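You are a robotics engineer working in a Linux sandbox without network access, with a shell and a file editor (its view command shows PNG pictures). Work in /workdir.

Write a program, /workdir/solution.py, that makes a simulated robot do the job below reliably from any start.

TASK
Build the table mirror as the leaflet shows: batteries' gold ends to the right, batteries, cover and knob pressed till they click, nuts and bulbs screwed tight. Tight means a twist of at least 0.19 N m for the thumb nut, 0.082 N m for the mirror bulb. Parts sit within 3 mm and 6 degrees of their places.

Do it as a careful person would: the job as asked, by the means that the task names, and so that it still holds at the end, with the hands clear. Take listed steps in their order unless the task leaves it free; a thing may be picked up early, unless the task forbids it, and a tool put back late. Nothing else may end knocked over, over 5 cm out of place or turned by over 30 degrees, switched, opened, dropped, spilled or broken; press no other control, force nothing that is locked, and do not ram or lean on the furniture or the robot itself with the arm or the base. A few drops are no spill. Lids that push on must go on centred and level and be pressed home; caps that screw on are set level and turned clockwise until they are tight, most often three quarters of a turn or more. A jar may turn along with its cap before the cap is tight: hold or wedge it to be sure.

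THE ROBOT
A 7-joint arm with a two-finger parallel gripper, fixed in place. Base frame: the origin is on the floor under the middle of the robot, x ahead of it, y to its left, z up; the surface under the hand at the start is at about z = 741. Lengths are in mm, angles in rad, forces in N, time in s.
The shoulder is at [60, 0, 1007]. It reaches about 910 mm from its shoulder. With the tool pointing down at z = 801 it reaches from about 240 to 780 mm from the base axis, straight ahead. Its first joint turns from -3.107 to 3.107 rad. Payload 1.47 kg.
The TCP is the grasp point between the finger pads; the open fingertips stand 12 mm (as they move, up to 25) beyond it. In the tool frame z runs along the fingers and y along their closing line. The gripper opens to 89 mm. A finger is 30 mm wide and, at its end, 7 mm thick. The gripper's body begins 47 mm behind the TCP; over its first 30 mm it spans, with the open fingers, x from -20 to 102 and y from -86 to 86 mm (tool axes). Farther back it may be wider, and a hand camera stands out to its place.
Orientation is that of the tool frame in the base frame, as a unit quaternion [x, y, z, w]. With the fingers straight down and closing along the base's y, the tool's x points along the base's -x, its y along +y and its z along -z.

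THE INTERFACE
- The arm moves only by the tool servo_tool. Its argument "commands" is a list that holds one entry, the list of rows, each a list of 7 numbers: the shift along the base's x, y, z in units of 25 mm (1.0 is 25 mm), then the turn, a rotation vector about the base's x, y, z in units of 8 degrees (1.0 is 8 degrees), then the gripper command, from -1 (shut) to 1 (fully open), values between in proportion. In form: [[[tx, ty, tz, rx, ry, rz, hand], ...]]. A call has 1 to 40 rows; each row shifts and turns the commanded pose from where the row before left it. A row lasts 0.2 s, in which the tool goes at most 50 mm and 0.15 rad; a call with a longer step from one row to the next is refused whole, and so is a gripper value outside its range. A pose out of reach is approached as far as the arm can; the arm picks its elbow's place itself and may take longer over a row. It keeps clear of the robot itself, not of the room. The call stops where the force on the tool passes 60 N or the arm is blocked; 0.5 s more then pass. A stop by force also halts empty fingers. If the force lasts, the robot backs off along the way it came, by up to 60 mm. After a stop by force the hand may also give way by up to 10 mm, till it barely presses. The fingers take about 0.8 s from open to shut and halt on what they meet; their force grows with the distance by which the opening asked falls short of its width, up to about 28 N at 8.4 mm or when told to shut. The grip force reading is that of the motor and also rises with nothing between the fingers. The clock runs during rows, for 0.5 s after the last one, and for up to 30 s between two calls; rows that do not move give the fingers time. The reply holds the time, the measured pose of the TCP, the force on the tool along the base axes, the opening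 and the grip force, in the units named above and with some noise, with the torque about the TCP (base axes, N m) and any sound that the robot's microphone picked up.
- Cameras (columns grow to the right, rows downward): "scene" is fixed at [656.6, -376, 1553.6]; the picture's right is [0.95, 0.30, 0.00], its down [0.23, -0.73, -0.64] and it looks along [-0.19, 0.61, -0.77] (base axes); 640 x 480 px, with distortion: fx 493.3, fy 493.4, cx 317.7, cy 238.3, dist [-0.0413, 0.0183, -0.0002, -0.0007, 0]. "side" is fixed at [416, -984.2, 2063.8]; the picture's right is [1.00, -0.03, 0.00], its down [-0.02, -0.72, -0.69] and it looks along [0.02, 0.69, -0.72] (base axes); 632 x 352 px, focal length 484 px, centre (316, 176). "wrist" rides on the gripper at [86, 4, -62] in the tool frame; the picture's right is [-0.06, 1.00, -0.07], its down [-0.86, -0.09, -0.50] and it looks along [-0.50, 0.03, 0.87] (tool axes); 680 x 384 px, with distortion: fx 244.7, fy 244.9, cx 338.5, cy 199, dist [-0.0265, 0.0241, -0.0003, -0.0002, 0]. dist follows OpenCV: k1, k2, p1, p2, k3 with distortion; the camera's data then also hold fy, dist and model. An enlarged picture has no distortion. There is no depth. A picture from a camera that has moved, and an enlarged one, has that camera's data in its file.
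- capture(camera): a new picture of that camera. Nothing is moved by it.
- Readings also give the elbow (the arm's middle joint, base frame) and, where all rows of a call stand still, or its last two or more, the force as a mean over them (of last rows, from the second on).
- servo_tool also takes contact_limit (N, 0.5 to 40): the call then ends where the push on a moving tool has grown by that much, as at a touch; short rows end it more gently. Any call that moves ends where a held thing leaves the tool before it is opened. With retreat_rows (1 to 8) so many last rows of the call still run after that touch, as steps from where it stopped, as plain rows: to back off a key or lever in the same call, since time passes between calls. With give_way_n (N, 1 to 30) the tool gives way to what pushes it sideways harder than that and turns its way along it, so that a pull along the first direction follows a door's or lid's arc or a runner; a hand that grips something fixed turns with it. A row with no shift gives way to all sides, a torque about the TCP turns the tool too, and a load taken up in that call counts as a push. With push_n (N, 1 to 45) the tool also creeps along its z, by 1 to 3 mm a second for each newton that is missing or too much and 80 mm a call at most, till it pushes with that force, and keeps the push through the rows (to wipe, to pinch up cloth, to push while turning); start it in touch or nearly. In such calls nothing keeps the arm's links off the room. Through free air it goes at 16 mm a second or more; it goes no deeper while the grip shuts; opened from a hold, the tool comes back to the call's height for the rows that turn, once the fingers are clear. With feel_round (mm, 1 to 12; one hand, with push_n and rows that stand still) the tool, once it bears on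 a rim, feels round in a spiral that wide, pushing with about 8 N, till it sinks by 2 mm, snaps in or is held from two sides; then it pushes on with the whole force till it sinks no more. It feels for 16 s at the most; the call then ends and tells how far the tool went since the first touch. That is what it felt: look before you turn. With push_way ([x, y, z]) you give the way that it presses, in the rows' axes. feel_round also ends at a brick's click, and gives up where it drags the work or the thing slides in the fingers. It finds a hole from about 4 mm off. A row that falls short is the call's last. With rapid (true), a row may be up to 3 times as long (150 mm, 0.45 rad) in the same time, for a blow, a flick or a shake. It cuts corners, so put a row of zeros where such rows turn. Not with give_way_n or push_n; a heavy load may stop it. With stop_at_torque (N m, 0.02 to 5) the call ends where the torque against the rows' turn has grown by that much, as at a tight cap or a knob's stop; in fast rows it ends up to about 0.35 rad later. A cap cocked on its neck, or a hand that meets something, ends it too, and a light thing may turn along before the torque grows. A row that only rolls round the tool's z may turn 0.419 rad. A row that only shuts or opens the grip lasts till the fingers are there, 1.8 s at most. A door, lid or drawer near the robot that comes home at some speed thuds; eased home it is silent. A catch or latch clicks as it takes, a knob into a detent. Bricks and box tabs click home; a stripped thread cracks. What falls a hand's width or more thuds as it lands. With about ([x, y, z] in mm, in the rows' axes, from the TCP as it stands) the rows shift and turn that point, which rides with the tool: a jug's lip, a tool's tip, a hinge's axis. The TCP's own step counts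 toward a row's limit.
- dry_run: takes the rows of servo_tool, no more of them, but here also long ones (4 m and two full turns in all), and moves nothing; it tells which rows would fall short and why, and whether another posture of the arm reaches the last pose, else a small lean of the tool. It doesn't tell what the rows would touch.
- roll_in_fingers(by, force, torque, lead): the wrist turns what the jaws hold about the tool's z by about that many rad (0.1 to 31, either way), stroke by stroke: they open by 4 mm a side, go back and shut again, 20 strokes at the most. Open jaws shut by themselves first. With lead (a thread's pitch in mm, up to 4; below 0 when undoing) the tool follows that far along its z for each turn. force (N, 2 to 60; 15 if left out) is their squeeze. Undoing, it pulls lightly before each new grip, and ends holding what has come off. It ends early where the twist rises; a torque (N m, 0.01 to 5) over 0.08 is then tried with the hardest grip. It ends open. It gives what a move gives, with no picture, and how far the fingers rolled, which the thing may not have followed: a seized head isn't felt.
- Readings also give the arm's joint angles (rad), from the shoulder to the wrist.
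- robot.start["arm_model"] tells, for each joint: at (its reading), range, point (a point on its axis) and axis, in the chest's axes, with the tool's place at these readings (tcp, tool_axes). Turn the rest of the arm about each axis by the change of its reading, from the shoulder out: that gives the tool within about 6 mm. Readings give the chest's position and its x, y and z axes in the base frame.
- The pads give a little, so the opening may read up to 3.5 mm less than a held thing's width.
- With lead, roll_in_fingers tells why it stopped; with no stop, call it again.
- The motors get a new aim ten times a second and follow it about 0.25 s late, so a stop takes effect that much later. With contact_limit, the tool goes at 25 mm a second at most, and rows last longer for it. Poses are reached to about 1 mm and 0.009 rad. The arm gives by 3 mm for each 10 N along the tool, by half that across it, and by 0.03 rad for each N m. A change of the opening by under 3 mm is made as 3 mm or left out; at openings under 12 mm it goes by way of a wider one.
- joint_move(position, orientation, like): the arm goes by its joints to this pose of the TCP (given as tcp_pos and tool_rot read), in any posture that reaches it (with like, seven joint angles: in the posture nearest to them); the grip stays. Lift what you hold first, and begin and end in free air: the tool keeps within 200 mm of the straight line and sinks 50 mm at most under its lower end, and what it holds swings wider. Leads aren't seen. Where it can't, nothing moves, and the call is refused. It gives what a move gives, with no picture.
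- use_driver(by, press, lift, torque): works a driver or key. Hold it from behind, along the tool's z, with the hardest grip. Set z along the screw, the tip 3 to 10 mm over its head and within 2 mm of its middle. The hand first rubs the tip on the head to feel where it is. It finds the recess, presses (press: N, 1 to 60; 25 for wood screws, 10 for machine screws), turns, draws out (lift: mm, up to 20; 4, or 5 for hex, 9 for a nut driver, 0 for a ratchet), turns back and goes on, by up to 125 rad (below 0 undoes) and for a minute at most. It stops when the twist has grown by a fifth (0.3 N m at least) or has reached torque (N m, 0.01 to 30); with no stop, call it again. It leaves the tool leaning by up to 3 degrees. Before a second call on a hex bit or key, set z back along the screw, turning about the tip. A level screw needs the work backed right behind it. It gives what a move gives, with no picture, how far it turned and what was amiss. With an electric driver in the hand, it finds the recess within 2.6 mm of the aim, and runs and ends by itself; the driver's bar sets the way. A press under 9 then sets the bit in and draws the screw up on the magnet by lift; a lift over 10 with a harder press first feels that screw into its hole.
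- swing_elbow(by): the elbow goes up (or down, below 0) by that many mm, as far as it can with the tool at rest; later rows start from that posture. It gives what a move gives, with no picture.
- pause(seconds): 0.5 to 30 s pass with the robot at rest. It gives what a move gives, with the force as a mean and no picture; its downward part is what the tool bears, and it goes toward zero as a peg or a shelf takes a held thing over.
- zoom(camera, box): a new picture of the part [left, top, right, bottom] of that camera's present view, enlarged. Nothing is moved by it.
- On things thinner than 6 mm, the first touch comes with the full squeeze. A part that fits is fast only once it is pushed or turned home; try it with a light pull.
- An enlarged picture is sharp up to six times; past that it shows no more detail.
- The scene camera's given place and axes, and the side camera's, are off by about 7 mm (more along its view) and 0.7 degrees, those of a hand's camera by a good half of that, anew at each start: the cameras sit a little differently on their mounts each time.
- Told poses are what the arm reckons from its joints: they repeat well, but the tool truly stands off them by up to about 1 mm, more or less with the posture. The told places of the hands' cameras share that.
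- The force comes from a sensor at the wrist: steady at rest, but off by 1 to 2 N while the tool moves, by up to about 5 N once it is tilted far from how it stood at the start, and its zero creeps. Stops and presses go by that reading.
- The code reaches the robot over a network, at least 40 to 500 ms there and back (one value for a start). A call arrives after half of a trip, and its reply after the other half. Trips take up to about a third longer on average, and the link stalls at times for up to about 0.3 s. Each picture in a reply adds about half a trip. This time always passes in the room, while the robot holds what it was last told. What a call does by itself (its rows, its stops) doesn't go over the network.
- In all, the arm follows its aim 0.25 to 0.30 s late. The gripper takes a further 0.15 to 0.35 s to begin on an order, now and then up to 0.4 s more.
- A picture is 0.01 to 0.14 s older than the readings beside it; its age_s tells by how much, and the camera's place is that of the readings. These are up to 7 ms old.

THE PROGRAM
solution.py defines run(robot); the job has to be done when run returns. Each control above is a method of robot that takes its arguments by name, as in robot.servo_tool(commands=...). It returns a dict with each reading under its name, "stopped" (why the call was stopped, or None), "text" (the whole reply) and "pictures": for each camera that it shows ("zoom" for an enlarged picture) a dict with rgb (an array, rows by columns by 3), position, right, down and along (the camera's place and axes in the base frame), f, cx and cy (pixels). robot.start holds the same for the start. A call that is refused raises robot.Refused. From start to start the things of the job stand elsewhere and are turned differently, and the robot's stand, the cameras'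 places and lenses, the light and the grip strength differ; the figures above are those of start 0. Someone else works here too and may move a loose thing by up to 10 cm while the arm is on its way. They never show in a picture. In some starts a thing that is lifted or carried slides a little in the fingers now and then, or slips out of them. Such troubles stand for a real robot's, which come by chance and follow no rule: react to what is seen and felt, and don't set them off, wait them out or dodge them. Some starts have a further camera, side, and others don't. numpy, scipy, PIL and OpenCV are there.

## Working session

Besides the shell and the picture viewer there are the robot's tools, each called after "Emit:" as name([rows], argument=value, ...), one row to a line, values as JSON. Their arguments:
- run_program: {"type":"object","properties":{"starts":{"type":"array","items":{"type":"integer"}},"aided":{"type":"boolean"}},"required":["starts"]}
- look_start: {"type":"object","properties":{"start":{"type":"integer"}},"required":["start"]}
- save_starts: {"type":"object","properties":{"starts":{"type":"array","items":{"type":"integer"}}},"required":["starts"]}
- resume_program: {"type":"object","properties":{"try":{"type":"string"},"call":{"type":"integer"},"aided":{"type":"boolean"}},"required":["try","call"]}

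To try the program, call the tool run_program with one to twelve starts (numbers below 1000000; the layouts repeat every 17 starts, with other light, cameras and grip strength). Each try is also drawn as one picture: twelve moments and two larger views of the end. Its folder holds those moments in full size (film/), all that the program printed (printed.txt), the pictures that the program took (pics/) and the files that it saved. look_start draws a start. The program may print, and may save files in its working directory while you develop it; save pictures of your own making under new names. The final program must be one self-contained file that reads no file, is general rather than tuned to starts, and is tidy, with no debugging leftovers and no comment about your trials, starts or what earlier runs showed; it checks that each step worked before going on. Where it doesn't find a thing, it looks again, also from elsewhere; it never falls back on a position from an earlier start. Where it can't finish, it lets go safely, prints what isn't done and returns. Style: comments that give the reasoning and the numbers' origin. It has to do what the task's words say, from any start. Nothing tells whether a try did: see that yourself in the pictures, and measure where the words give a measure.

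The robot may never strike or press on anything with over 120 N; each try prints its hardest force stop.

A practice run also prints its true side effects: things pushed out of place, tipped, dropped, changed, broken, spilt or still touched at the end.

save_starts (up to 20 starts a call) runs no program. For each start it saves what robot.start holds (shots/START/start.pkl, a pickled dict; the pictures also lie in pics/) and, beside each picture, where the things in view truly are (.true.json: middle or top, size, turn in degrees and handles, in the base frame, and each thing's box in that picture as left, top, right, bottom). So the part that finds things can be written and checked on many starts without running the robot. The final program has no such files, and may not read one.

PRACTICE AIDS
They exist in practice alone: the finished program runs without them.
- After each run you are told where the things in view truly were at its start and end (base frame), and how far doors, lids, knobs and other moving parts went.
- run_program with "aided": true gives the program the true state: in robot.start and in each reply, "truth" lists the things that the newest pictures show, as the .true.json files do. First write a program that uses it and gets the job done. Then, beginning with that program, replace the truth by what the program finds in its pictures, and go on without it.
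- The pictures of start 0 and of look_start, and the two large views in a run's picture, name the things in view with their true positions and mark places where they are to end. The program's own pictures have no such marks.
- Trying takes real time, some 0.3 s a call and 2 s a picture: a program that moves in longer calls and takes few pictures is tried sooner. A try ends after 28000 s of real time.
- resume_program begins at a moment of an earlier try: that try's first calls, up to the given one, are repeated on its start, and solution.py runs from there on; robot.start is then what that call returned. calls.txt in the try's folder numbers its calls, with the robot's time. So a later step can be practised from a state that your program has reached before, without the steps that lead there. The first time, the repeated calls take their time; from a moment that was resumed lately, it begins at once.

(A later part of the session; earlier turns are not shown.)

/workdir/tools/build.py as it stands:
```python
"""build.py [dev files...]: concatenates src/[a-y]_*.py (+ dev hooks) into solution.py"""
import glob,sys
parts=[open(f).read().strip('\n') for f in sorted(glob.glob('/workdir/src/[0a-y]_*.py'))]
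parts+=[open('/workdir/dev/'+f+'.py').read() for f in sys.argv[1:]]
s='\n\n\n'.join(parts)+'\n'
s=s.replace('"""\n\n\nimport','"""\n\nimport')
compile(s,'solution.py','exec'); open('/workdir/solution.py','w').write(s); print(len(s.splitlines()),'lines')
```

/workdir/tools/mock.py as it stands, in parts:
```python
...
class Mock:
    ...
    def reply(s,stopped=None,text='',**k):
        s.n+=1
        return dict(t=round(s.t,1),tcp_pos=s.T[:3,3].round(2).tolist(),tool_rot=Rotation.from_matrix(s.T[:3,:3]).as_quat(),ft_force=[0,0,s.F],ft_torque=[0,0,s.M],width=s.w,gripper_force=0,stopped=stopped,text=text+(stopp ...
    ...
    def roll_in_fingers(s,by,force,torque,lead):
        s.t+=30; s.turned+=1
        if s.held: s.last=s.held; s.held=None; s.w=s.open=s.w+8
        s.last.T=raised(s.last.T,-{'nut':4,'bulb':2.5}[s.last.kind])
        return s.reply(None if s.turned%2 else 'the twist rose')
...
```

```bash
cd /workdir && cat src/i_handling.py
```

```text
# ---------------------------------------------------------------------------
# Taking a part and putting it down.
# ---------------------------------------------------------------------------

def come_over(bench, T, height):
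    """Go across to over the tool pose T, as high as the reach allows, then down to that height above it."""
    arm = bench.arm
    overs = [raised(T, by) for by in np.linspace(max(arm.aim[2, 3] - T[2, 3], height), height, 6)]
    over = overs[np.argmax(np.r_[bench.chain.ease(overs[:-1]) > 0, True])]
    arm.move(line(arm.aim, over, 10) + line(over, overs[-1], 10), rest=1)
    arm.settle()


def check_held(bench):
    if bench.arm.width < 1.5:       # the thinnest part, the pane, is 4 mm thick
        raise Setback(f"the {bench.held.kind} has slipped out of the fingers")


def lift(bench, by):
    """Raise the held part; tell whether it came freely. Parts weigh under 2 N; a caught one would lift the mirror."""
    arm, start = bench.arm, bench.arm.aim
    caught = arm.feel(by * Z, 5, step=4)
    check_held(bench)
    if caught:
        arm.glide(start, step=2)
    return not caught


def take(bench, thing, plan, views):
    """Grip the thing as planned and lift it a little."""
    arm = bench.arm
    thing.T = plan.start
    arm.jaws(plan.opening)
    bench.travel(stand_off(backed(thing.T @ plan.grasp.T, 22), 0))
    # It may have been moved while the arm was on its way.
    view, middle = arm.look(thing.skin(), 8), thing.middle
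    if fit_resting(bench, thing, [view], 2.5, 0.3) < 0.5 or np.linalg.norm(thing.middle - middle) > 2:
        raise Setback(f"the {thing.kind} has been moved")
    fit_resting(bench, thing, views + [view], 1.5)
    grip = thing.T @ plan.grasp.T
    bench.failed_grips.append(grip)     # till it has proved itself
    come_over(bench, backed(grip, 35), 0)
    if arm.feel((grip - arm.aim)[:3, 3], 4, step=4) and gap(arm.tool, grip) > 2:
        for other in bench.loose(middle)[:3]:
            bench.forget(other)
        raise Setback(f"the fingers met something beside the {thing.kind}")
    arm.jaws(0)
    bench.held, bench.taken_from = thing, thing.T
    # The pads centre it and turn it square to themselves; only its place between them stays as measured.
    off = inverse(arm.tool) @ grip
    bench.in_hand = shift(off[:3, 3] * [1, 0, 1]) @ turn(turn_between(np.eye(4), off) * Y) @ inverse(plan.grasp.T)
    if not max(plan.grasp.width - 4, 1.5) < arm.width < plan.grasp.width + 3:
        raise Setback(f"the fingers did not get the {thing.kind}")
    if not lift(bench, 25):
        raise Setback(f"the {thing.kind} is caught")
    bench.failed_grips.pop()


def look_in_hand(bench):
    """Measure how the held thing sits. Mostly it has slid down the pads, if at all; it can also shift and swing."""
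    thing, arm = bench.held, bench.arm
    check_held(bench)
    thing.T = arm.tool @ bench.in_hand
    view = arm.look(np.r_[thing.skin(), thing.skin() - 10 * Z], 8)
    about, best = view.tool @ shift(15 * Z), (0.0, None)
    slides = [(shift(-down * Z), (0.4, 0.3, 3), 0.015) for down in range(0, 24, 3)]
    swings = [(about @ shift([x, 0, z]) @ turn(angle * Y) @ inverse(about), (3, 0.3, 3), 0.15)
              for angle in (0, 0.2, -0.2, 0.5, -0.5) for x in (0, 5, -5) for z in (0, 6, 14)]
    for trials in (slides[:1], slides[1:], swings):
        for change, slide, tilt in trials:
            guess = thing.moved(change @ view.tool @ bench.in_hand)
            share = fit(guess, [view], 2.5 + 10 * tilt, slide, (0.004, tilt, 0.01), bench.obstacles(), about)
            best = max(best, (share - 0.002 * gap(guess.T, thing.T) - 0.4 * tilt, guess.T), key=lambda pair: pair[0])
        if best[0] > (0.92 if len(trials) == 1 else 0.75):
            break
    if best[0] < 0.5:
        raise Setback(f"the {thing.kind} sits askew in the fingers")
    thing.T, bench.in_hand = best[1], inverse(view.tool) @ best[1]


def let_go(bench, opening):
    """Open the fingers no wider than there is room for, and draw them up past the thing."""
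    arm, thing = bench.arm, bench.held
    thing.T, bench.held = arm.tool @ bench.in_hand, None
    arm.jaws(opening)
    rise_over(bench, thing)


def rise_over(bench, thing):
    arm = bench.arm
    lowest = hand_solids(arm.width).placed(arm.aim).skin(100)[:, 2].min()
    by = max(thing.skin()[:, 2].max() + 8 - lowest, 10)
    arm.move([bench.within_reach(T) for T in line(arm.aim, backed(arm.aim, by), 7)])


def set_down(bench, goal, opening):
    """Put the held thing down at the pose goal. That goes by touch, as it may have slid down in the fingers."""
    arm, thing = bench.arm, bench.held
    tool = goal @ inverse(bench.in_hand)
    bench.travel(raised(tool, 30))
    check_held(bench)
    come_over(bench, tool, 25)
    arm.feel_down(tool[2, 3] - 8, 3, step=2)
    let_go(bench, opening)
    thing.T = goal


def free_spots(bench, thing):
    """The roomiest places between the trays and the base, where the table is sure to be, or on the tray with the rack."""
    points = np.concatenate([other.skin() for other in bench.things if other is not thing])
    outline = cv2.convexHull(np.float32(np.concatenate([t.skin()[:, :2] for t in bench.of_kind("base", "tray", "rack")])))
    ticks = np.arange(-400, 401, 12)
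    grid = [bench.base.middle[:2] + step for step in itertools.product(ticks, ticks)]
    floors = [[np.r_[xy, bench.table] for xy in grid if cv2.pointPolygonTest(outline, xy.tolist(), True) > 20]]
    floors += [[rack.at(x, y, TRAY_FLOOR) for x in range(-90, 91, 10) for y in range(-80, 31, 10)]
               for rack in bench.of_kind("rack")]
    rated, spots = [], []
    for floor in map(np.array, floors):
        room = cKDTree(points[points[:, 2] > floor[0, 2] + 2.5, :2]).query(floor[:, :2])[0]
        reach = np.hypot(*(floor - bench.chain.shoulder).T[:2])
        merit = np.minimum(room, 70) - 0.3 * np.maximum(abs(reach - 470) - 110, 0)
        rated += zip(merit - 0.02 * np.linalg.norm(floor - thing.middle, axis=1), floor)
    for _, spot in sorted(rated, key=lambda pair: -pair[0]):
        if len(spots) < 4 and all(np.linalg.norm(spot - other) > 60 for other in spots):
            spots.append(spot)
    return spots


def parking_poses(bench, thing, rest):
    """For each free spot, the poses in which the thing has room there, on the face that it has in rest."""
    obstacles = bench.obstacles(thing)
    round_about_z = rest[2, 2] > 0.5 and len(symmetries(thing.kind)) > 2
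    for spot in free_spots(bench, thing):
        goals = [shift(spot) @ turn(np.radians(yaw) * Z) @ rest for yaw in range(0, 1 if round_about_z else 360, 30)]
        if goals := [T for T in goals if obstacles.distance(thing.moved(raised(T, 8)).skin()).min() > 6]:
            yield goals


def plan_lay_out(bench, thing, left_out=()):
    """A plan to move a part to a free spot, the right way up, so that it can be gripped afresh, or None.

    To stand a fallen part up, the hand must lean far along it. In the open that
    costs about 2; where it costs more, the part is first laid out in the open.
    """
    right, *wrong = rests(thing.kind, thing.scale)
    choices = list(parking_poses(bench, thing, right))
    if thing.lying and wrong:
        def standing_up(T):
            return plan_move(bench, thing.moved(T), choices, 10, left_out=[thing, *left_out], limit=2.5)

        if plan := standing_up(thing.T):
            return plan
        rest = max(wrong, key=lambda T: T[2, :3] @ thing.T[2, :3])
        top_to_robot = (T for goals in parking_poses(bench, thing, rest)
                        for T in sorted(goals, key=lambda T: T[:3, 2] @ bench.outward(T[:3, 3]))[:7])
        stages = itertools.islice(([T] for T in top_to_robot if standing_up(T)), 2)
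        return plan_move(bench, thing, itertools.chain(stages, choices), 10, left_out=left_out)
    return plan_move(bench, thing, choices, 10, left_out=left_out)


def lay_out(bench, thing, views):
    """Move a part to a free spot; tell whether there was a way to."""
    if plan := plan_lay_out(bench, thing):
        take(bench, thing, plan, views)
        set_down(bench, plan.goal, plan.parting)
    return bool(plan)


def put_back(bench):
    """Put the held part back. A bulb, which may have been perched on an edge, goes to a free spot."""
    thing, width, goal = bench.held, bench.arm.width + 1, bench.taken_from
    if not lift(bench, 15):
        return let_go(bench, width + 6)
    with contextlib.suppress(Setback):      # it has to go down even if it cannot be made out
        look_in_hand(bench)
    for goals in parking_poses(bench, thing, rests("bulb", thing.scale)[0]) if thing.kind == "bulb" else ():
        goals = goals[0] @ symmetries("bulb")
        stance = best_stance(bench, goals @ inverse(bench.in_hand), width, bench.obstacles(), 10, gaps=(3,))
        if stance is not NO_STANCE:
            goal = goals[stance.which]
            break
    return set_down(bench, goal, width + 6)


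def recover(bench):
    """After a setback: put back what is still held, free the hand, and see whether the base has been shifted."""
    arm = bench.arm
    arm.follow([], rest=3)
    if bench.held and arm.width >= 1.5:
        with contextlib.suppress(Setback):
            put_back(bench)
    if thing := bench.held:
        if arm.width >= 1.5:        # it could not be carried back: it goes down where it is
            arm.feel_down(bench.table, 3, step=4)
            arm.jaws(arm.width + 7)
        thing.T, bench.held = arm.tool @ bench.in_hand, None
        bench.forget(thing)
    arm.follow(line(arm.aim, bench.within_reach(raised(arm.aim, 40)), 8))
    if bench.base:
        with contextlib.suppress(Setback):
            track_base(bench, bench.base.middle)
```

```bash
cd /workdir && cat src/d_arm.py src/f_bench.py
```

```text
# ---------------------------------------------------------------------------
# The arm: its reach, and moves that are given as poses of the tool.
# ---------------------------------------------------------------------------

OPEN = 88.8                   # the widest opening


class Setback(Exception):
    """A step did not work; it may be tried again."""


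class Chain:
    """The arm's kinematics, from the model in robot.start, for many poses at once."""

    def __init__(self, start):
        model = start["arm_model"]
        chest = pose(np.transpose(start["chest axes"]), start["chest position"])
        self.rest, self.points = np.array(model["at"]), put(chest, model["point"])
        self.axes = unit(model["axis"]) @ chest[:3, :3].T
        self.tool = chest @ frame(model["tool_axes"][2], model["tool_axes"][0], model["tcp"])
        self.shoulder = self.points[0]

    def forward(self, joints):
        """The tool's poses, how they change with each joint, and the joints' places."""
        T, axes, points = np.tile(np.eye(4), (len(joints), 1, 1)), [], []
        for angles, axis, point in zip((joints - self.rest).T, self.axes, self.points):
            axes.append(T[:, :3, :3] @ axis)
            points.append(T[:, :3, :3] @ point + T[:, :3, 3])
            T[:, :3, :3] = T[:, :3, :3] @ Rotation.from_rotvec(angles[:, None] * axis).as_matrix()
            T[:, :3, 3] = points[-1] - T[:, :3, :3] @ point
        T, points = T @ self.tool, np.array(points)
        return T, np.concatenate([np.cross(axes, T[:, :3, 3] - points), axes], 2).transpose(1, 2, 0), points

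    def solve(self, goals):
        """Joint angles with the elbow straight up, and each pose's ease: its least margin to a limit."""
        goals = np.reshape(goals, (-1, 4, 4))
        wrist = goals[:, :3, 3] - 247 * goals[:, :3, 2] - self.shoulder     # the sixth joint's place on the tool
        azimuth = np.arctan2(wrist[:, 1], wrist[:, 0])
        joints = np.tile([0, 0.3, 0, 1.7, 0, 1.14, 0.0], (len(goals), 1))
        joints[:, 0], joints[:, 6] = azimuth, azimuth - np.arctan2(goals[:, 1, 0], goals[:, 0, 0])
        free, weight = [0, 1, 3, 4, 5, 6], np.repeat([1 / 300, 1], 3)
        for _ in range(14):
            T, J, _ = self.forward(joints)
            twist = Rotation.from_matrix(goals[:, :3, :3] @ T[:, :3, :3].transpose(0, 2, 1)).as_rotvec()
            miss, J = np.c_[goals[:, :3, 3] - T[:, :3, 3], twist] * weight, J[:, :, free] * weight[:, None]
            Jt = J.transpose(0, 2, 1)
            step = np.linalg.solve(Jt @ J + 1e-3 * np.eye(6), Jt @ miss[..., None])[..., 0]
            joints[:, free] += step / np.maximum(np.abs(step).max(1, keepdims=True) / 0.5, 1)
        joints[:, 6] = wrap(joints[:, 6])
        # The elbow is stretched at 0.40 rad and ends at 3.16, the wrist is singular at 0 and the roll
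        # ends at 3.05; a wrist within 180 mm of the shoulder's axis meets the robot itself.
        ease = np.min([joints[:, 3] - 0.58, joints[:, 5] - 0.22, 2.9 - np.abs(joints[:, 6]), 3.05 - joints[:, 3],
                       2.0 - np.abs(joints[:, 4]), (np.hypot(wrist[:, 0], wrist[:, 1]) - 190) / 200], 0)
        return joints, np.where(np.abs(miss).max(1) < 0.004, ease, -1)

    def ease(self, goals):
        return self.solve(goals)[1]


def line(A, B, step, angle=0.1):
    """Poses after A on the straight way to B, at most step and angle apart."""
    rotvec = turn_between(A, B)
    count = int(np.ceil(max(gap(A, B) / step, np.linalg.norm(rotvec) / angle, 1)))
    return [pose((turn(rotvec * k) @ A)[:3, :3], (1 - k) * A[:3, 3] + k * B[:3, 3])
            for k in np.arange(1, count + 1) / count]


class Arm:
    """The robot's controls. aim is the commanded pose, from which the rows count."""

    def __init__(self, robot):
        self.robot, self.reading, self.chain = robot, robot.start, Chain(robot.start)
        self.aim, self.opening, self.heard = self.tool, OPEN, ""
        self.camera = robot.capture(camera="wrist")["pictures"]["wrist"]
        self.lens = Lens(inverse(self.tool) @ camera_pose(self.camera))

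    @property
    def tool(self):
        return pose(Rotation.from_quat(self.reading["tool_rot"]).as_matrix(), self.reading["tcp_pos"])

    @property
    def width(self):
        return self.reading["width"]

    @property
    def force(self):
        return np.array(self.reading.get("mean force", self.reading["ft_force"]))

    def call(self, control, **arguments):
        try:
            self.reading = getattr(self.robot, control)(**arguments)
        except self.robot.Refused as refusal:
            raise Setback(f"{control} was refused: {refusal}") from None
        self.heard += self.reading["text"]
        if self.reading["stopped"]:
            self.aim = self.tool
        return self.reading["stopped"]

    def follow(self, poses, rest=0, **options):
        """Go through the poses, a row each, then stand for rest rows; return why it stopped, if it did."""
        poses = list(poses) or [self.aim]
        poses += poses[-1:] * rest
        for first in range(0, len(poses), 40):
            rows = []
            for T in poses[first:first + 40]:
                rows.append(np.r_[(T[:3, 3] - self.aim[:3, 3]) / 25, turn_between(self.aim, T) / np.radians(8),
                                  2 * self.opening / OPEN - 1].tolist())
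                self.aim = T
            if stopped := self.call("servo_tool", commands=[rows], **options):
                return stopped
        return None

    def move(self, poses, rest=0):
        """Follow poses that lie in free air, in rows of at most 45 mm and 0.14 rad."""
        rows = [T for A, B in zip([self.aim] + poses, poses) for T in line(A, B, 45, 0.14)]
        if stopped := self.follow(rows, rest):
            raise Setback(stopped)

    def settle(self):
        """Make sure that the tool is at its aim: after a row that fell short, the robot counts on from there."""
        goal = self.aim
        for _ in range(3):
            if gap(self.tool, goal) < 1.6:      # poses are reached to about 1 mm
                return
            self.aim = pose(goal[:3, :3], self.tool[:3, 3])
            self.glide(goal, step=5, rest=1)
        raise Setback("the arm does not get there")

    def glide(self, goal, step=15.0, rest=0):
        self.move(line(self.aim, goal, step), rest)

    def feel(self, by, limit, step=2.0):
        """Creep on by this shift; tell whether a push of limit newtons came first."""
        start, way = self.aim, unit(by)
        if not self.follow(line(start, shift(by) @ start, step), contact_limit=limit):
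            return False
        self.aim = shift(way * (way @ (self.tool - start)[:3, 3])) @ start     # such a stop leaves the aim on the line
        return True

    def feel_down(self, height, limit, step=2.0):
        return self.feel((height - self.aim[2, 3]) * Z, limit, step)

    def feel_round(self, radius, push):
        """Let the robot push down and feel round for the hole; the aim then is where the tool has got to."""
        self.follow([], rest=2, push_n=push, push_way=[0, 0, -1], feel_round=radius)
        self.aim = pose(self.aim[:3, :3], self.tool[:3, 3])

    def roll(self, by, pitch, torque):
        """Turn what is between the jaws along its thread; tell whether the twist rose to torque."""
        stopped = self.call("roll_in_fingers", by=by, force=20, torque=torque, lead=float(np.sign(by) * pitch))
        self.aim, self.opening = self.tool, self.width
        return "twist" in (stopped or "")

    def jaws(self, opening):
        self.opening = float(np.clip(opening, 0, OPEN))
        self.follow([])

    def swing(self, goal):
        """Go to goal by the joints, which also puts the elbow straight up; tell whether the robot would."""
        try:
            stopped = self.call("joint_move", position=goal[:3, 3].tolist(), like=self.chain.solve(goal)[0][0].tolist(),
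                                orientation=Rotation.from_matrix(goal[:3, :3]).as_quat().tolist())
        except Setback:
            return False
        if stopped:
            raise Setback(stopped)
        self.aim = goal
        return True

    def look(self, points=None, margin=10.0):
        """A view of the points and margin mm round them, or of all that the camera sees."""
        size = np.array(self.camera["rgb"].shape[1::-1], float)
        middle = half = size / 2
        if points is not None:
            q = put(inverse(self.tool @ self.lens.seat), np.reshape(points, (-1, 3)))
            px_per_mm = self.camera["f"] / np.maximum(q[:, 2:], 30)
            uv = q[:, :2] * px_per_mm + [self.camera["cx"], self.camera["cy"]]
            low, high = np.clip([(uv - margin * px_per_mm).min(0), (uv + margin * px_per_mm).max(0)], 0, size)
            half = size / 2 * max(*(high - low) / size, 1 / 6)      # sharp up to six times
            middle = np.clip((low + high) / 2, half, size - half)
        box = np.clip([middle - half, middle + half], 0, size).ravel().tolist()
        return View(self.robot.zoom(camera="wrist", box=box)["pictures"]["zoom"], self.lens, self.width)
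# ---------------------------------------------------------------------------
# The bench: what stands where, and how the hand gets about and looks at it.
# ---------------------------------------------------------------------------

class Bench:
    """All things that have been found, and the one in the hand with its pose in the tool's axes."""

    def __init__(self, robot):
        self.arm = Arm(robot)
        self.chain, self.lens = self.arm.chain, self.arm.lens
        self.table = 741.0          # as the task tells it, to about 1 cm, until it is measured
        self.things, self.mounted, self.failed_grips, self.base = [], [], [], None
        self.held = self.in_hand = self.taken_from = self.last_seen = None

    @property
    def scale(self):
        return self.base.scale if self.base else 1.0

    def of_kind(self, *kinds):
        return [thing for thing in self.things if thing.kind in kinds]

    def loose(self, near, *kinds):
        """The parts that are not mounted yet, the nearest first."""
        return sorted((thing for thing in self.of_kind(*kinds or KIT) if thing not in self.mounted),
                      key=lambda thing: thing.solids().distance([near])[0])

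    def missing(self):
        return {kind: lack for kind, count in KIT.items() if (lack := count - len(self.of_kind(kind)))}

    def forget(self, thing):
        """Strike out a part that is not where it was thought to be."""
        self.things.remove(thing)
        self.last_seen = thing.middle

    def obstacles(self, *left_out):
        table = Solids.box((-2e3, 2e3), (-2e3, 2e3), (self.table - 200, self.table))
        return table + all_solids(t for t in self.things if t is not self.held and t not in left_out)

    def hulls(self, width):
        """The hand and what it holds, with room for that to slide 15 mm down the fingers."""
        hulls = [hand_hull(round(width))]
        if self.held:
            hulls.append(Hull(all_solids(self.held.moved(shift(by * Z) @ self.in_hand) for by in (0, 15))))
        return hulls

    def outward(self, point):
        return unit((point - self.chain.shoulder) * [1, 1, 0])

    def within_reach(self, T):
        """T, drawn towards the middle of the arm's range as far as is needed."""
        if self.chain.ease(T)[0] > 0:
            return T
        way = self.outward(T[:3, 3])
        way *= np.sign(430 - way @ (T[:3, 3] - self.chain.shoulder))
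        poses = [shift(way * by) @ T for by in range(0, 240, 6)]
        return poses[np.argmax(self.chain.ease(poses) > 0)]

    def forearm_room(self, joints, obstacles):
        """The clearance of the wrist and the forearm, taken as 55 mm in radius."""
        points = self.chain.forward(np.atleast_2d(joints))[2]
        return obstacles.distance(np.linspace(points[5], points[3], 10).reshape(-1, 3)).min() - 55

    def climb(self, start, height):
        """Poses from start straight up to height, or inwards too where the reach ends."""
        poses = line(start, raised(start, height - start[2, 3]), 25) if height > start[2, 3] + 1 else []
        return [start] + [self.within_reach(T) for T in poses]

    def travel(self, goal):
        """Go up, across by the joints and down to goal, as low as leaves 18 mm round the hand and what it holds."""
        arm, obstacles = self.arm, self.obstacles()
        hulls = self.hulls(max(arm.width, arm.opening))
        while min(hull.clearance(goal, obstacles, 3) for hull in hulls) < 3:
            goal = self.within_reach(raised(goal, 10))      # something is in the way there: stop higher
        most, way = 0.0, None
        for height in min(arm.aim[2, 3], goal[2, 3]) + np.arange(0, 420, 25):
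            up, down = self.climb(arm.aim, height), self.climb(goal, height)
            first, last = self.chain.solve([up[-1], down[-1]])[0]
            joints = np.linspace(first, last, int(np.abs(last - first) @ [40, 25, 0, 25, 15, 15, 8]) + 3)
            across = list(self.chain.forward(joints)[0])
            bent = [T for leg in (up, down) for T in leg if np.hypot(*(T - leg[0])[:2, 3]) > 1]
            room = self.forearm_room(joints, obstacles)
            for T, hull in itertools.product(across + bent, hulls):
                if (room := hull.clearance(T, obstacles, min(room, 18))) <= most:
                    break
            if room > most:
                most, way = room, (up[1:], across, down[::-1])
            if room >= 18:
                break
        if way is None:
            raise Setback("there is no free way for the hand")
        up, across, down = way
        if up:
            arm.move(up)
        if not arm.swing(down[0]):
            arm.move(across[1:-1] + down[:1])
        if down[1:]:
            arm.move(down[1:], rest=1)

    def viewpoint(self, point, distance, camera_side, aside=0.0, lean=0.0):
        """A tool pose that shows point 0.25 rad from the tool's axis, clear of the fingers, and aside rad sideways."""
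        T = frame(-Z, level(camera_side)) @ turn(lean * Y)
        sight = unit([-0.25, np.tan(aside), 1])
        return shift(point) @ T @ shift(-self.lens.seat[:3, 3] - distance * sight)

    def stereo(self, point, distance, left_out=()):
        """Two tool poses that show point freely from directions 0.8 rad apart, the nearer pose first."""
        obstacles, screens, hull = self.obstacles(), self.obstacles(*left_out), hand_hull(round(OPEN))
        now, best = np.array(self.arm.reading["joint angles"]), (np.inf, None)
        for farther, side, lean in itertools.product((0, 50, 100, 160), np.radians(range(0, 360, 30)), (0, 0.25)):
            cost = farther / 60 + lean
            if cost >= best[0]:
                continue
            pair = np.array([self.viewpoint(point, distance + farther, side, aside, lean) for aside in (-0.4, 0.4)])
            joints, ease = self.chain.solve(pair)
            away = np.abs(joints - now).sum(1)
            cost += 0.15 * away.min()
            if cost < best[0] and ease.min() > 0 and min(hull.clearance(T, obstacles, 20) for T in pair) >= 20:
                spots = point + 8 * np.array([X, -X, Y, -Y]) + 8 * Z
                cost += sum(screens.hide((T @ self.lens.seat)[:3, 3], spots, 0).sum() for T in pair)
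                best = min(best, (cost, pair[np.argsort(away)]), key=lambda choice: choice[0])
        if best[1] is None:
            raise Setback("the camera cannot get a view of it")
        return best[1]

    def look_down_on(self, point, distance, aside, lean):
        """Take the hand high over point, with the camera on its far side."""
        self.travel(self.within_reach(self.viewpoint(point, distance, heading(self.outward(point)), aside, lean)))
```

```bash
cd /workdir && cat src/h_survey.py; cat dev/log.py dev/goon.py
```

```text
# ---------------------------------------------------------------------------
# Surveying: finding everything at first, and again whatever has moved.
# ---------------------------------------------------------------------------

def overview(bench, azimuth, radius=620):
    """A whole picture from high over the table, and the point in its middle."""
    centre = bench.chain.shoulder * [1, 1, 0] + radius * level(azimuth) + bench.table * Z
    bench.look_down_on(centre, 490, 0, 0.45)
    return bench.arm.look(), centre


def balance_white(lens, colours):
    white = np.median(np.reshape(colours, (-1, 3)), 0) + 1
    lens.balance = np.float32(lens.balance * white.mean() / white)


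def find_base(bench):
    """Look for the base ahead of the hand, then farther and farther to both sides."""
    arm = bench.arm
    azimuth = heading(bench.outward(arm.tool[:3, 3]))
    arm.glide(pose(arm.aim[:3, :3], bench.chain.shoulder + 430 * level(azimuth) + 130 * Z), step=40)
    for aside in (0, 0.5, -0.5, 1, -1, 1.6, -1.6):
        view, centre = overview(bench, azimuth + aside)
        # The palest pixels are those of the base and the leaflet.
        palest = view.rgb.min(2) >= np.percentile(view.rgb.min(2), 96)
        balance_white(bench.lens, view.rgb[palest] * bench.lens.balance)
        if found := find(bench, "base", 1, Layers([view], centre, 520, 8), resize=0.04):
            return found[0]
    raise Setback("the base is nowhere to be seen")


def calibrate(bench, base):
    """Measure the camera's seat and colour cast and the base's pose and size, all on the base.

    Views from four sides and two distances leave only the height open: the
    camera may sit higher and the base too. A touch settles that.
    """
    arm, lens, views = bench.arm, bench.lens, []
    azimuth = heading(bench.outward(base.at(0, 0, 0)))
    for roll, distance in ((-2.4, 460), (-2.4, 330), (-0.8, 330), (0.8, 460), (0.8, 330), (2.4, 330)):
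        bench.travel(bench.within_reach(bench.viewpoint(base.at(0, 10, DECK), distance, azimuth - roll)))
        views += [arm.look([base.at(x, y, DECK) for x in (-130, 130) for y in (-70, 70)], 20),
                  arm.look(base.at(20, WELL_Y, DECK), 55)]
        if len(views) == 2:
            fit(base, views[:1], 20, (15, 15, 0), (0, 0, 0.1), resize=0.04)
        views += [arm.look(base.at(x, ROD_Y, ROD_TOP - 10), 30) for x in (-ROD_X, ROD_X)]
    spots = np.array([[base.at(x, y, DECK) for x in (-50, 60) for y in (-50, -15, 20, 55)]])
    balance_white(lens, [view.colours(view.project(spots)) for view in views[::4]])
    fit(base, views[::4], 12, 10, (0, 0, 0.1), resize=0.04, reseat=True)
    if fit(base, views, 3, (3, 3, 0), (0, 0, 0.1), resize=0.02, reseat=True) < SEEN:
        raise Setback("the views of the base do not agree")
    spot = base.at(0, 35, DECK)
    error = touch(bench, spot, np.radians(range(0, 360, 15)), 16) - spot[2]
    base.T, lens.seat = raised(base.T, error), shift(-error * Z) @ lens.seat
    bench.base, bench.table = base, base.T[2, 3]


def touch(bench, spot, sides, doubt):
    """Set the shut fingertips on a spot whose height is known to doubt mm; return the height that they feel."""
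    arm, tip = bench.arm, fingertip(0)
    poses = np.array([frame(-Z, level(side), spot + doubt * Z) @ turn(lean) @ shift(-tip * Z)
                      for side in sides for lean in (0 * X, 0.25 * X, -0.25 * X)])
    stance = best_stance(bench, poses, 0, bench.obstacles(), 0, gaps=(0,))
    if stance is NO_STANCE:
        raise Setback("the fingers cannot get at the place to touch")
    arm.jaws(0)
    bench.travel(raised(poses[stance.which], 20))
    arm.glide(poses[stance.which], step=5)
    if not arm.feel_down(arm.aim[2, 3] - 2 * doubt, 3, step=1):
        raise Setback("the fingers met nothing")
    return put(arm.tool, tip * Z)[2]


def scan(bench, point):
    """Look at the table within 240 mm of point; each part of it shows from both sides, the middle from six places."""
    centre, views = np.r_[point[:2], bench.table + 30], []
    out = bench.outward(centre)
    for aside, far in ((-1, -1), (1, -1), (1, 0), (1, 1), (-1, 1), (-1, 0)):
        bench.look_down_on(centre + 70 * far * out, 390, 0.35 * aside, 0.3 + 0.25 * far)
        views += [bench.arm.look(centre + (70 * far + 85 * half) * out, 115) for half in (-1, 1)]
    return Layers(views, centre, 240, 2)


def search(bench, kinds):
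    """Search for missing parts: where one was last seen, then on the trays and all round, the nearest places first."""
    azimuth = heading(bench.outward(bench.base.middle))
    places = [thing.middle for thing in bench.of_kind("rack", "tray")]
    places += [bench.chain.shoulder + radius * level(azimuth + aside)
               for radius in (400, 640) for aside in (-1.2, -0.8, -0.4, 0, 0.4, 0.8, 1.2)]
    for place in sorted([bench.last_seen] + places, key=lambda place: np.hypot(*(place - bench.last_seen)[:2])):
        if not set(kinds) & set(bench.missing()):
            return
        layers = scan(bench, place)
        for kind, count in bench.missing().items():
            for thing in find(bench, kind, count, layers, least=0.45):      # a close look settles the doubtful ones
                with contextlib.suppress(Setback):
                    inspect(bench, thing)


def survey(bench):
    """Find the base, the trays with their parts, and the leaflet, which the hand must keep off."""
    bench.things, bench.base = [], None
    calibrate(bench, find_base(bench))
    centre = bench.last_seen = bench.base.middle + 80 * bench.outward(bench.base.middle)
    for radius in (620, 520):
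        if len(bench.of_kind("tray", "leaflet")) < 3:
            views = [overview(bench, heading(bench.outward(centre)) + aside, radius)[0] for aside in (0.8, 0.3, -0.3, -0.8)]
            layers = Layers(views, centre, 680, 8)
            for kind, count in (("tray", 2), ("leaflet", 1)):
                find(bench, kind, count - len(bench.of_kind(kind)), layers)
    racks = []
    for tray in bench.of_kind("tray"):
        layers = scan(bench, tray.middle)
        fit_resting(bench, tray, layers.views, 9, height=0)
        for kind, count in bench.missing().items():
            find(bench, kind, count, layers)
        for T in tray.T @ symmetries("tray"):
            rack = Thing("rack", T, tray.scale)
            racks.append((fit(rack, layers.views, 3, (2, 2, 0), (0, 0, 0.01), bench.obstacles(tray)), rack, tray))
    if racks:       # on which tray it is, and at which of its sides
        _, rack, tray = max(racks, key=lambda entry: entry[0])
        bench.things[bench.things.index(tray)] = rack
        bench.last_seen = rack.at(0, 120, 0)        # a bulb that has fallen off the rack may have rolled away
    search(bench, KIT)
    track_base(bench, bench.base.middle)


def inspect(bench, thing):
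    """Measure a loose part and its neighbours from close by; return the views of it."""
    arm, middle, radius = bench.arm, thing.middle, thing.shape.radius * thing.scale
    close, wide, fits = [], [], []
    for T in bench.stereo(middle, 150 + 1.3 * radius, [thing]):
        bench.travel(T)
        close.append(arm.look(middle, radius + 12))
        wide.append(arm.look(middle, 90))
    for thing.T in (thing.T, shift(middle) @ turn(np.pi * Z) @ shift(-middle) @ thing.T):    # either way round
        fits.append((fit_resting(bench, thing, close, 6), thing.T))
    share, thing.T = max(fits, key=lambda pair: pair[0])
    if share < SEEN:
        bench.forget(thing)
        raise Setback(f"the {thing.kind} is no longer where it was")
    for other in bench.loose(middle)[1:4] + bench.of_kind("rack"):
        before = other.T
        if fit_resting(bench, other, wide, 3, height=3 * (other.kind in KIT)) < SEEN:
            other.T = before
    return close


def track_base(bench, focus):
    """Measure the base again, most closely round focus, for it slides easily. Tell whether it was still there."""
    arm, base, before = bench.arm, bench.base, bench.base.T

    def refit(T, views, reach):
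        trial = base.moved(T)
        screens = bench.obstacles(base, *bench.mounted) + all_solids(bench.mounted).placed(T @ inverse(before))
        if bench.held:
            screens += bench.held.moved(arm.tool @ bench.in_hand).solids()
        return fit(trial, views, reach, (reach, reach, 0), (0, 0, reach / 150), screens), trial.T

    outline = [base.at(x, y, DECK) for x in (-130, 130) for y in (-70, 70)]
    share, T = refit(before, [arm.look(outline, 15), arm.look(focus, 40)], 6)
    still_there = share > SEEN
    for aside in (0, 0.3, -0.3):
        if share <= SEEN:
            views = [overview(bench, heading(bench.outward(base.middle)) + aside)[0]]
            tried = itertools.islice(guesses(bench, "base", Layers(views, base.middle, 360, 8)), 6)
            share, T = max((refit(guess.T, views, 20) for guess in [base, *tried]), key=lambda pair: pair[0])
    if share <= SEEN:
        raise Setback("the base is not to be seen")
    for thing in [base] + bench.mounted:
        thing.T = T @ inverse(before) @ thing.T
    return still_there
# dev hooks: log calls, views and fits to files
import pickle, time, traceback, builtins
np.set_printoptions(precision=2,suppress=True,linewidth=200)
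_L={}
def note(*a):
    if 'f' not in _L: _L['f']=open('log.txt','w'); _L['p']=open('rec.pkl','wb'); _L['n']=0; _L['k']=0
    builtins.print(*a,file=_L['f'],flush=True)
def rec(*a): pickle.dump(a,_L['p']); _L['p'].flush()
_STD=('t:','tcp_pos','tool_rot','ft_force','ft_torque','width','gripper_force','joint angles','elbow','chest','mean force','joints allow')
_call=Arm.call
def _c(self,control,**k):
    r=_call(self,control,**k); R=self.reading
    opt={a:b for a,b in k.items() if a not in('commands','position','orientation','like')}
    extra=' | '.join(l for l in R['text'].split('\n') if l and not l.startswith(_STD))
    n=len(k['commands'][0]) if 'commands' in k else ''
    note('   .',R['t'],control[:5],n,opt or '',R['tcp_pos'],'err',self.tool[:3,3]-self.aim[:3,3],'F',self.force,'M',R['ft_torque'],'w',R['width'],R['gripper_force'],'q3,7',R['joint angles'][2],R['joint angles'][6],extra[:400])
    return r
Arm.call=_c
_vi=View.__init__
def _v(self,picture,lens,width):
    _vi(self,picture,lens,width)
    if 'f' not in _L: note('')
    self.id=_L['n']; _L['n']+=1
    p=dict(picture); p['rgb']=cv2.imencode('.jpg',np.ascontiguousarray(p['rgb'][:,:,::-1]),[cv2.IMWRITE_JPEG_QUALITY,93,cv2.IMWRITE_JPEG_SAMPLING_FACTOR,cv2.IMWRITE_JPEG_SAMPLING_FACTOR_444])[1]
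    rec('view',self.id,p,width)
View.__init__=_v
_fit=fit
def fit(thing,views,reach,slide,tilt,others=Solids(),about=None,**k):
    T0,s0,seat0=thing.T.copy(),thing.scale,views[0].lens.seat.copy(); m0=thing.middle
    sh=_fit(thing,views,reach,slide,tilt,others,about,**k); lens=views[0].lens
    rec('fit',_L['k'],dict(kind=thing.kind,T0=T0,s0=s0,T=thing.T,s=thing.scale,views=[v.id for v in views],args=(reach,slide,tilt),others=(others.T.astype('f4'),others.half.astype('f4'),others.round),about=about,k=k,share=sh,seat0=seat0,seat=lens.seat,told=lens.told_seat,balance=lens.balance))
    note('  fit',_L['k'],thing.kind,'v%d+%d'%(views[0].id,len(views)),'r',reach,'share %.2f'%sh,'at',thing.middle,'moved',thing.middle-m0,'turn',np.degrees(turn_between(T0,thing.T)),'s %.4f'%thing.scale if k.get('resize') else '')
    _L['k']+=1
    return sh
def _rel(B,T): return put(inverse(B.base.T),T[:3,3])/B.scale
def _wrap(name,show=None):
    f=globals()[name]
    def g(B,*a,**k):
        lab=[getattr(x,'name',None) or getattr(x,'kind',None) or (x if isinstance(x,str) else '') for x in a]; t0=time.process_time()
        note('=====' if name in('mount','prepare') else ' >',name,*lab,'t',B.arm.reading['t'])
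        if name=='mount': rec('state',B.arm.reading['t'],dict(things=[(t.kind,t.T,t.scale,t in B.mounted) for t in B.things],table=B.table,seat=B.lens.seat,told=B.lens.told_seat,balance=B.lens.balance,aim=B.arm.aim,opening=B.arm.opening))
        try: r=f(B,*a,**k)
        except Setback as e:
            if not hasattr(e,'told'): e.told=1; note('SETBACK in',name,':',e)
            raise
        if show: note(' <',name,show(B,r,*a),'cpu %.1f'%(time.process_time()-t0))
        return r
    globals()[name]=g
def _plan(B,p,t,*a):
    if not p: return None
    tl=lambda T: round(np.degrees(angle_between((T@p.grasp.T)[:3,2],-Z)))
    return 'cost %.2f g%.2f w%.0f open %.0f part %.0f tilt %d %d'%(p.cost,p.grasp.cost,p.grasp.width,p.opening,p.parting,tl(p.start),tl(p.goal)),put(p.grasp.T,fingertip(p.grasp.width)*Z)
for _n in 'mount prepare scan inspect take set_down lay_out recover draw_base_nearer press screw check_seat make_room put_back'.split(): _wrap(_n)
_wrap('find',lambda B,r,*a:[t.middle.round() for t in r]); _wrap('plan_move',_plan)
_wrap('look_in_hand',lambda B,r:(put(B.in_hand,B.held.shape.middle*B.scale),B.in_hand[:3,2]*57.3))
_wrap('track_base',lambda B,r,*a:(r,B.base.T[:3,3],np.degrees(heading(B.base.T[:3,0]))))
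_wrap('offset',lambda B,r,*a:np.array(r)*[1,1,57.3])
_wrap('lower',lambda B,r,*a:(r,_rel(B,B.arm.tool@B.in_hand)))
_run=run
def print(*a,**k): builtins.print(*[str(x).split(' Not done')[0] for x in a],**k)
def run(robot):
    note('start'); z=robot.zoom
    class R:
        def __getattr__(s,n): return getattr(robot,n)
        def zoom(s,**k):
            r=z(**k)
            if 'truth' in r: rec('truth',r.get('t'),_L['n'],r['truth'])
            return r
    try: _run(R())
    except Exception: note(traceback.format_exc()); builtins.print('exception',traceback.format_exc()[-300:])
_insist=insist
def insist(B,tries,step,*a):
    try: _insist(B,min(tries,5),step,*a)
    except Setback as e:
        if not a or a[0].kind not in('bulb','cup','nut','battery'): raise
        note('GAVEUP',a[0].name); builtins.print('gave up',a[0].name)
```

```bash
cd /workdir && python3 - <<'E'
import re
s=open('tools/mock.py').read()
s=s.replace("        s.t+=30; s.turned+=1\n","        if 0<by<1: return s.reply('the twist rose')\n        s.t+=30; s.turned+=1\n")
open('tools/mock.py','w').write(s)
E
python3 tools/build.py log goon; (timeout 280 python3 tools/mock.py 10 2>&1 | tail -8) & (timeout 280 python3 tools/mock.py 16 2>&1 | tail -8); wait
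```

```text
2001 lines
The table mirror is built.
10 sim 914 calls 365 cpu 30 lay {} {}
The table mirror is built.
16 sim 1005 calls 414 cpu 37 lay {'bulb': 2} {}
```

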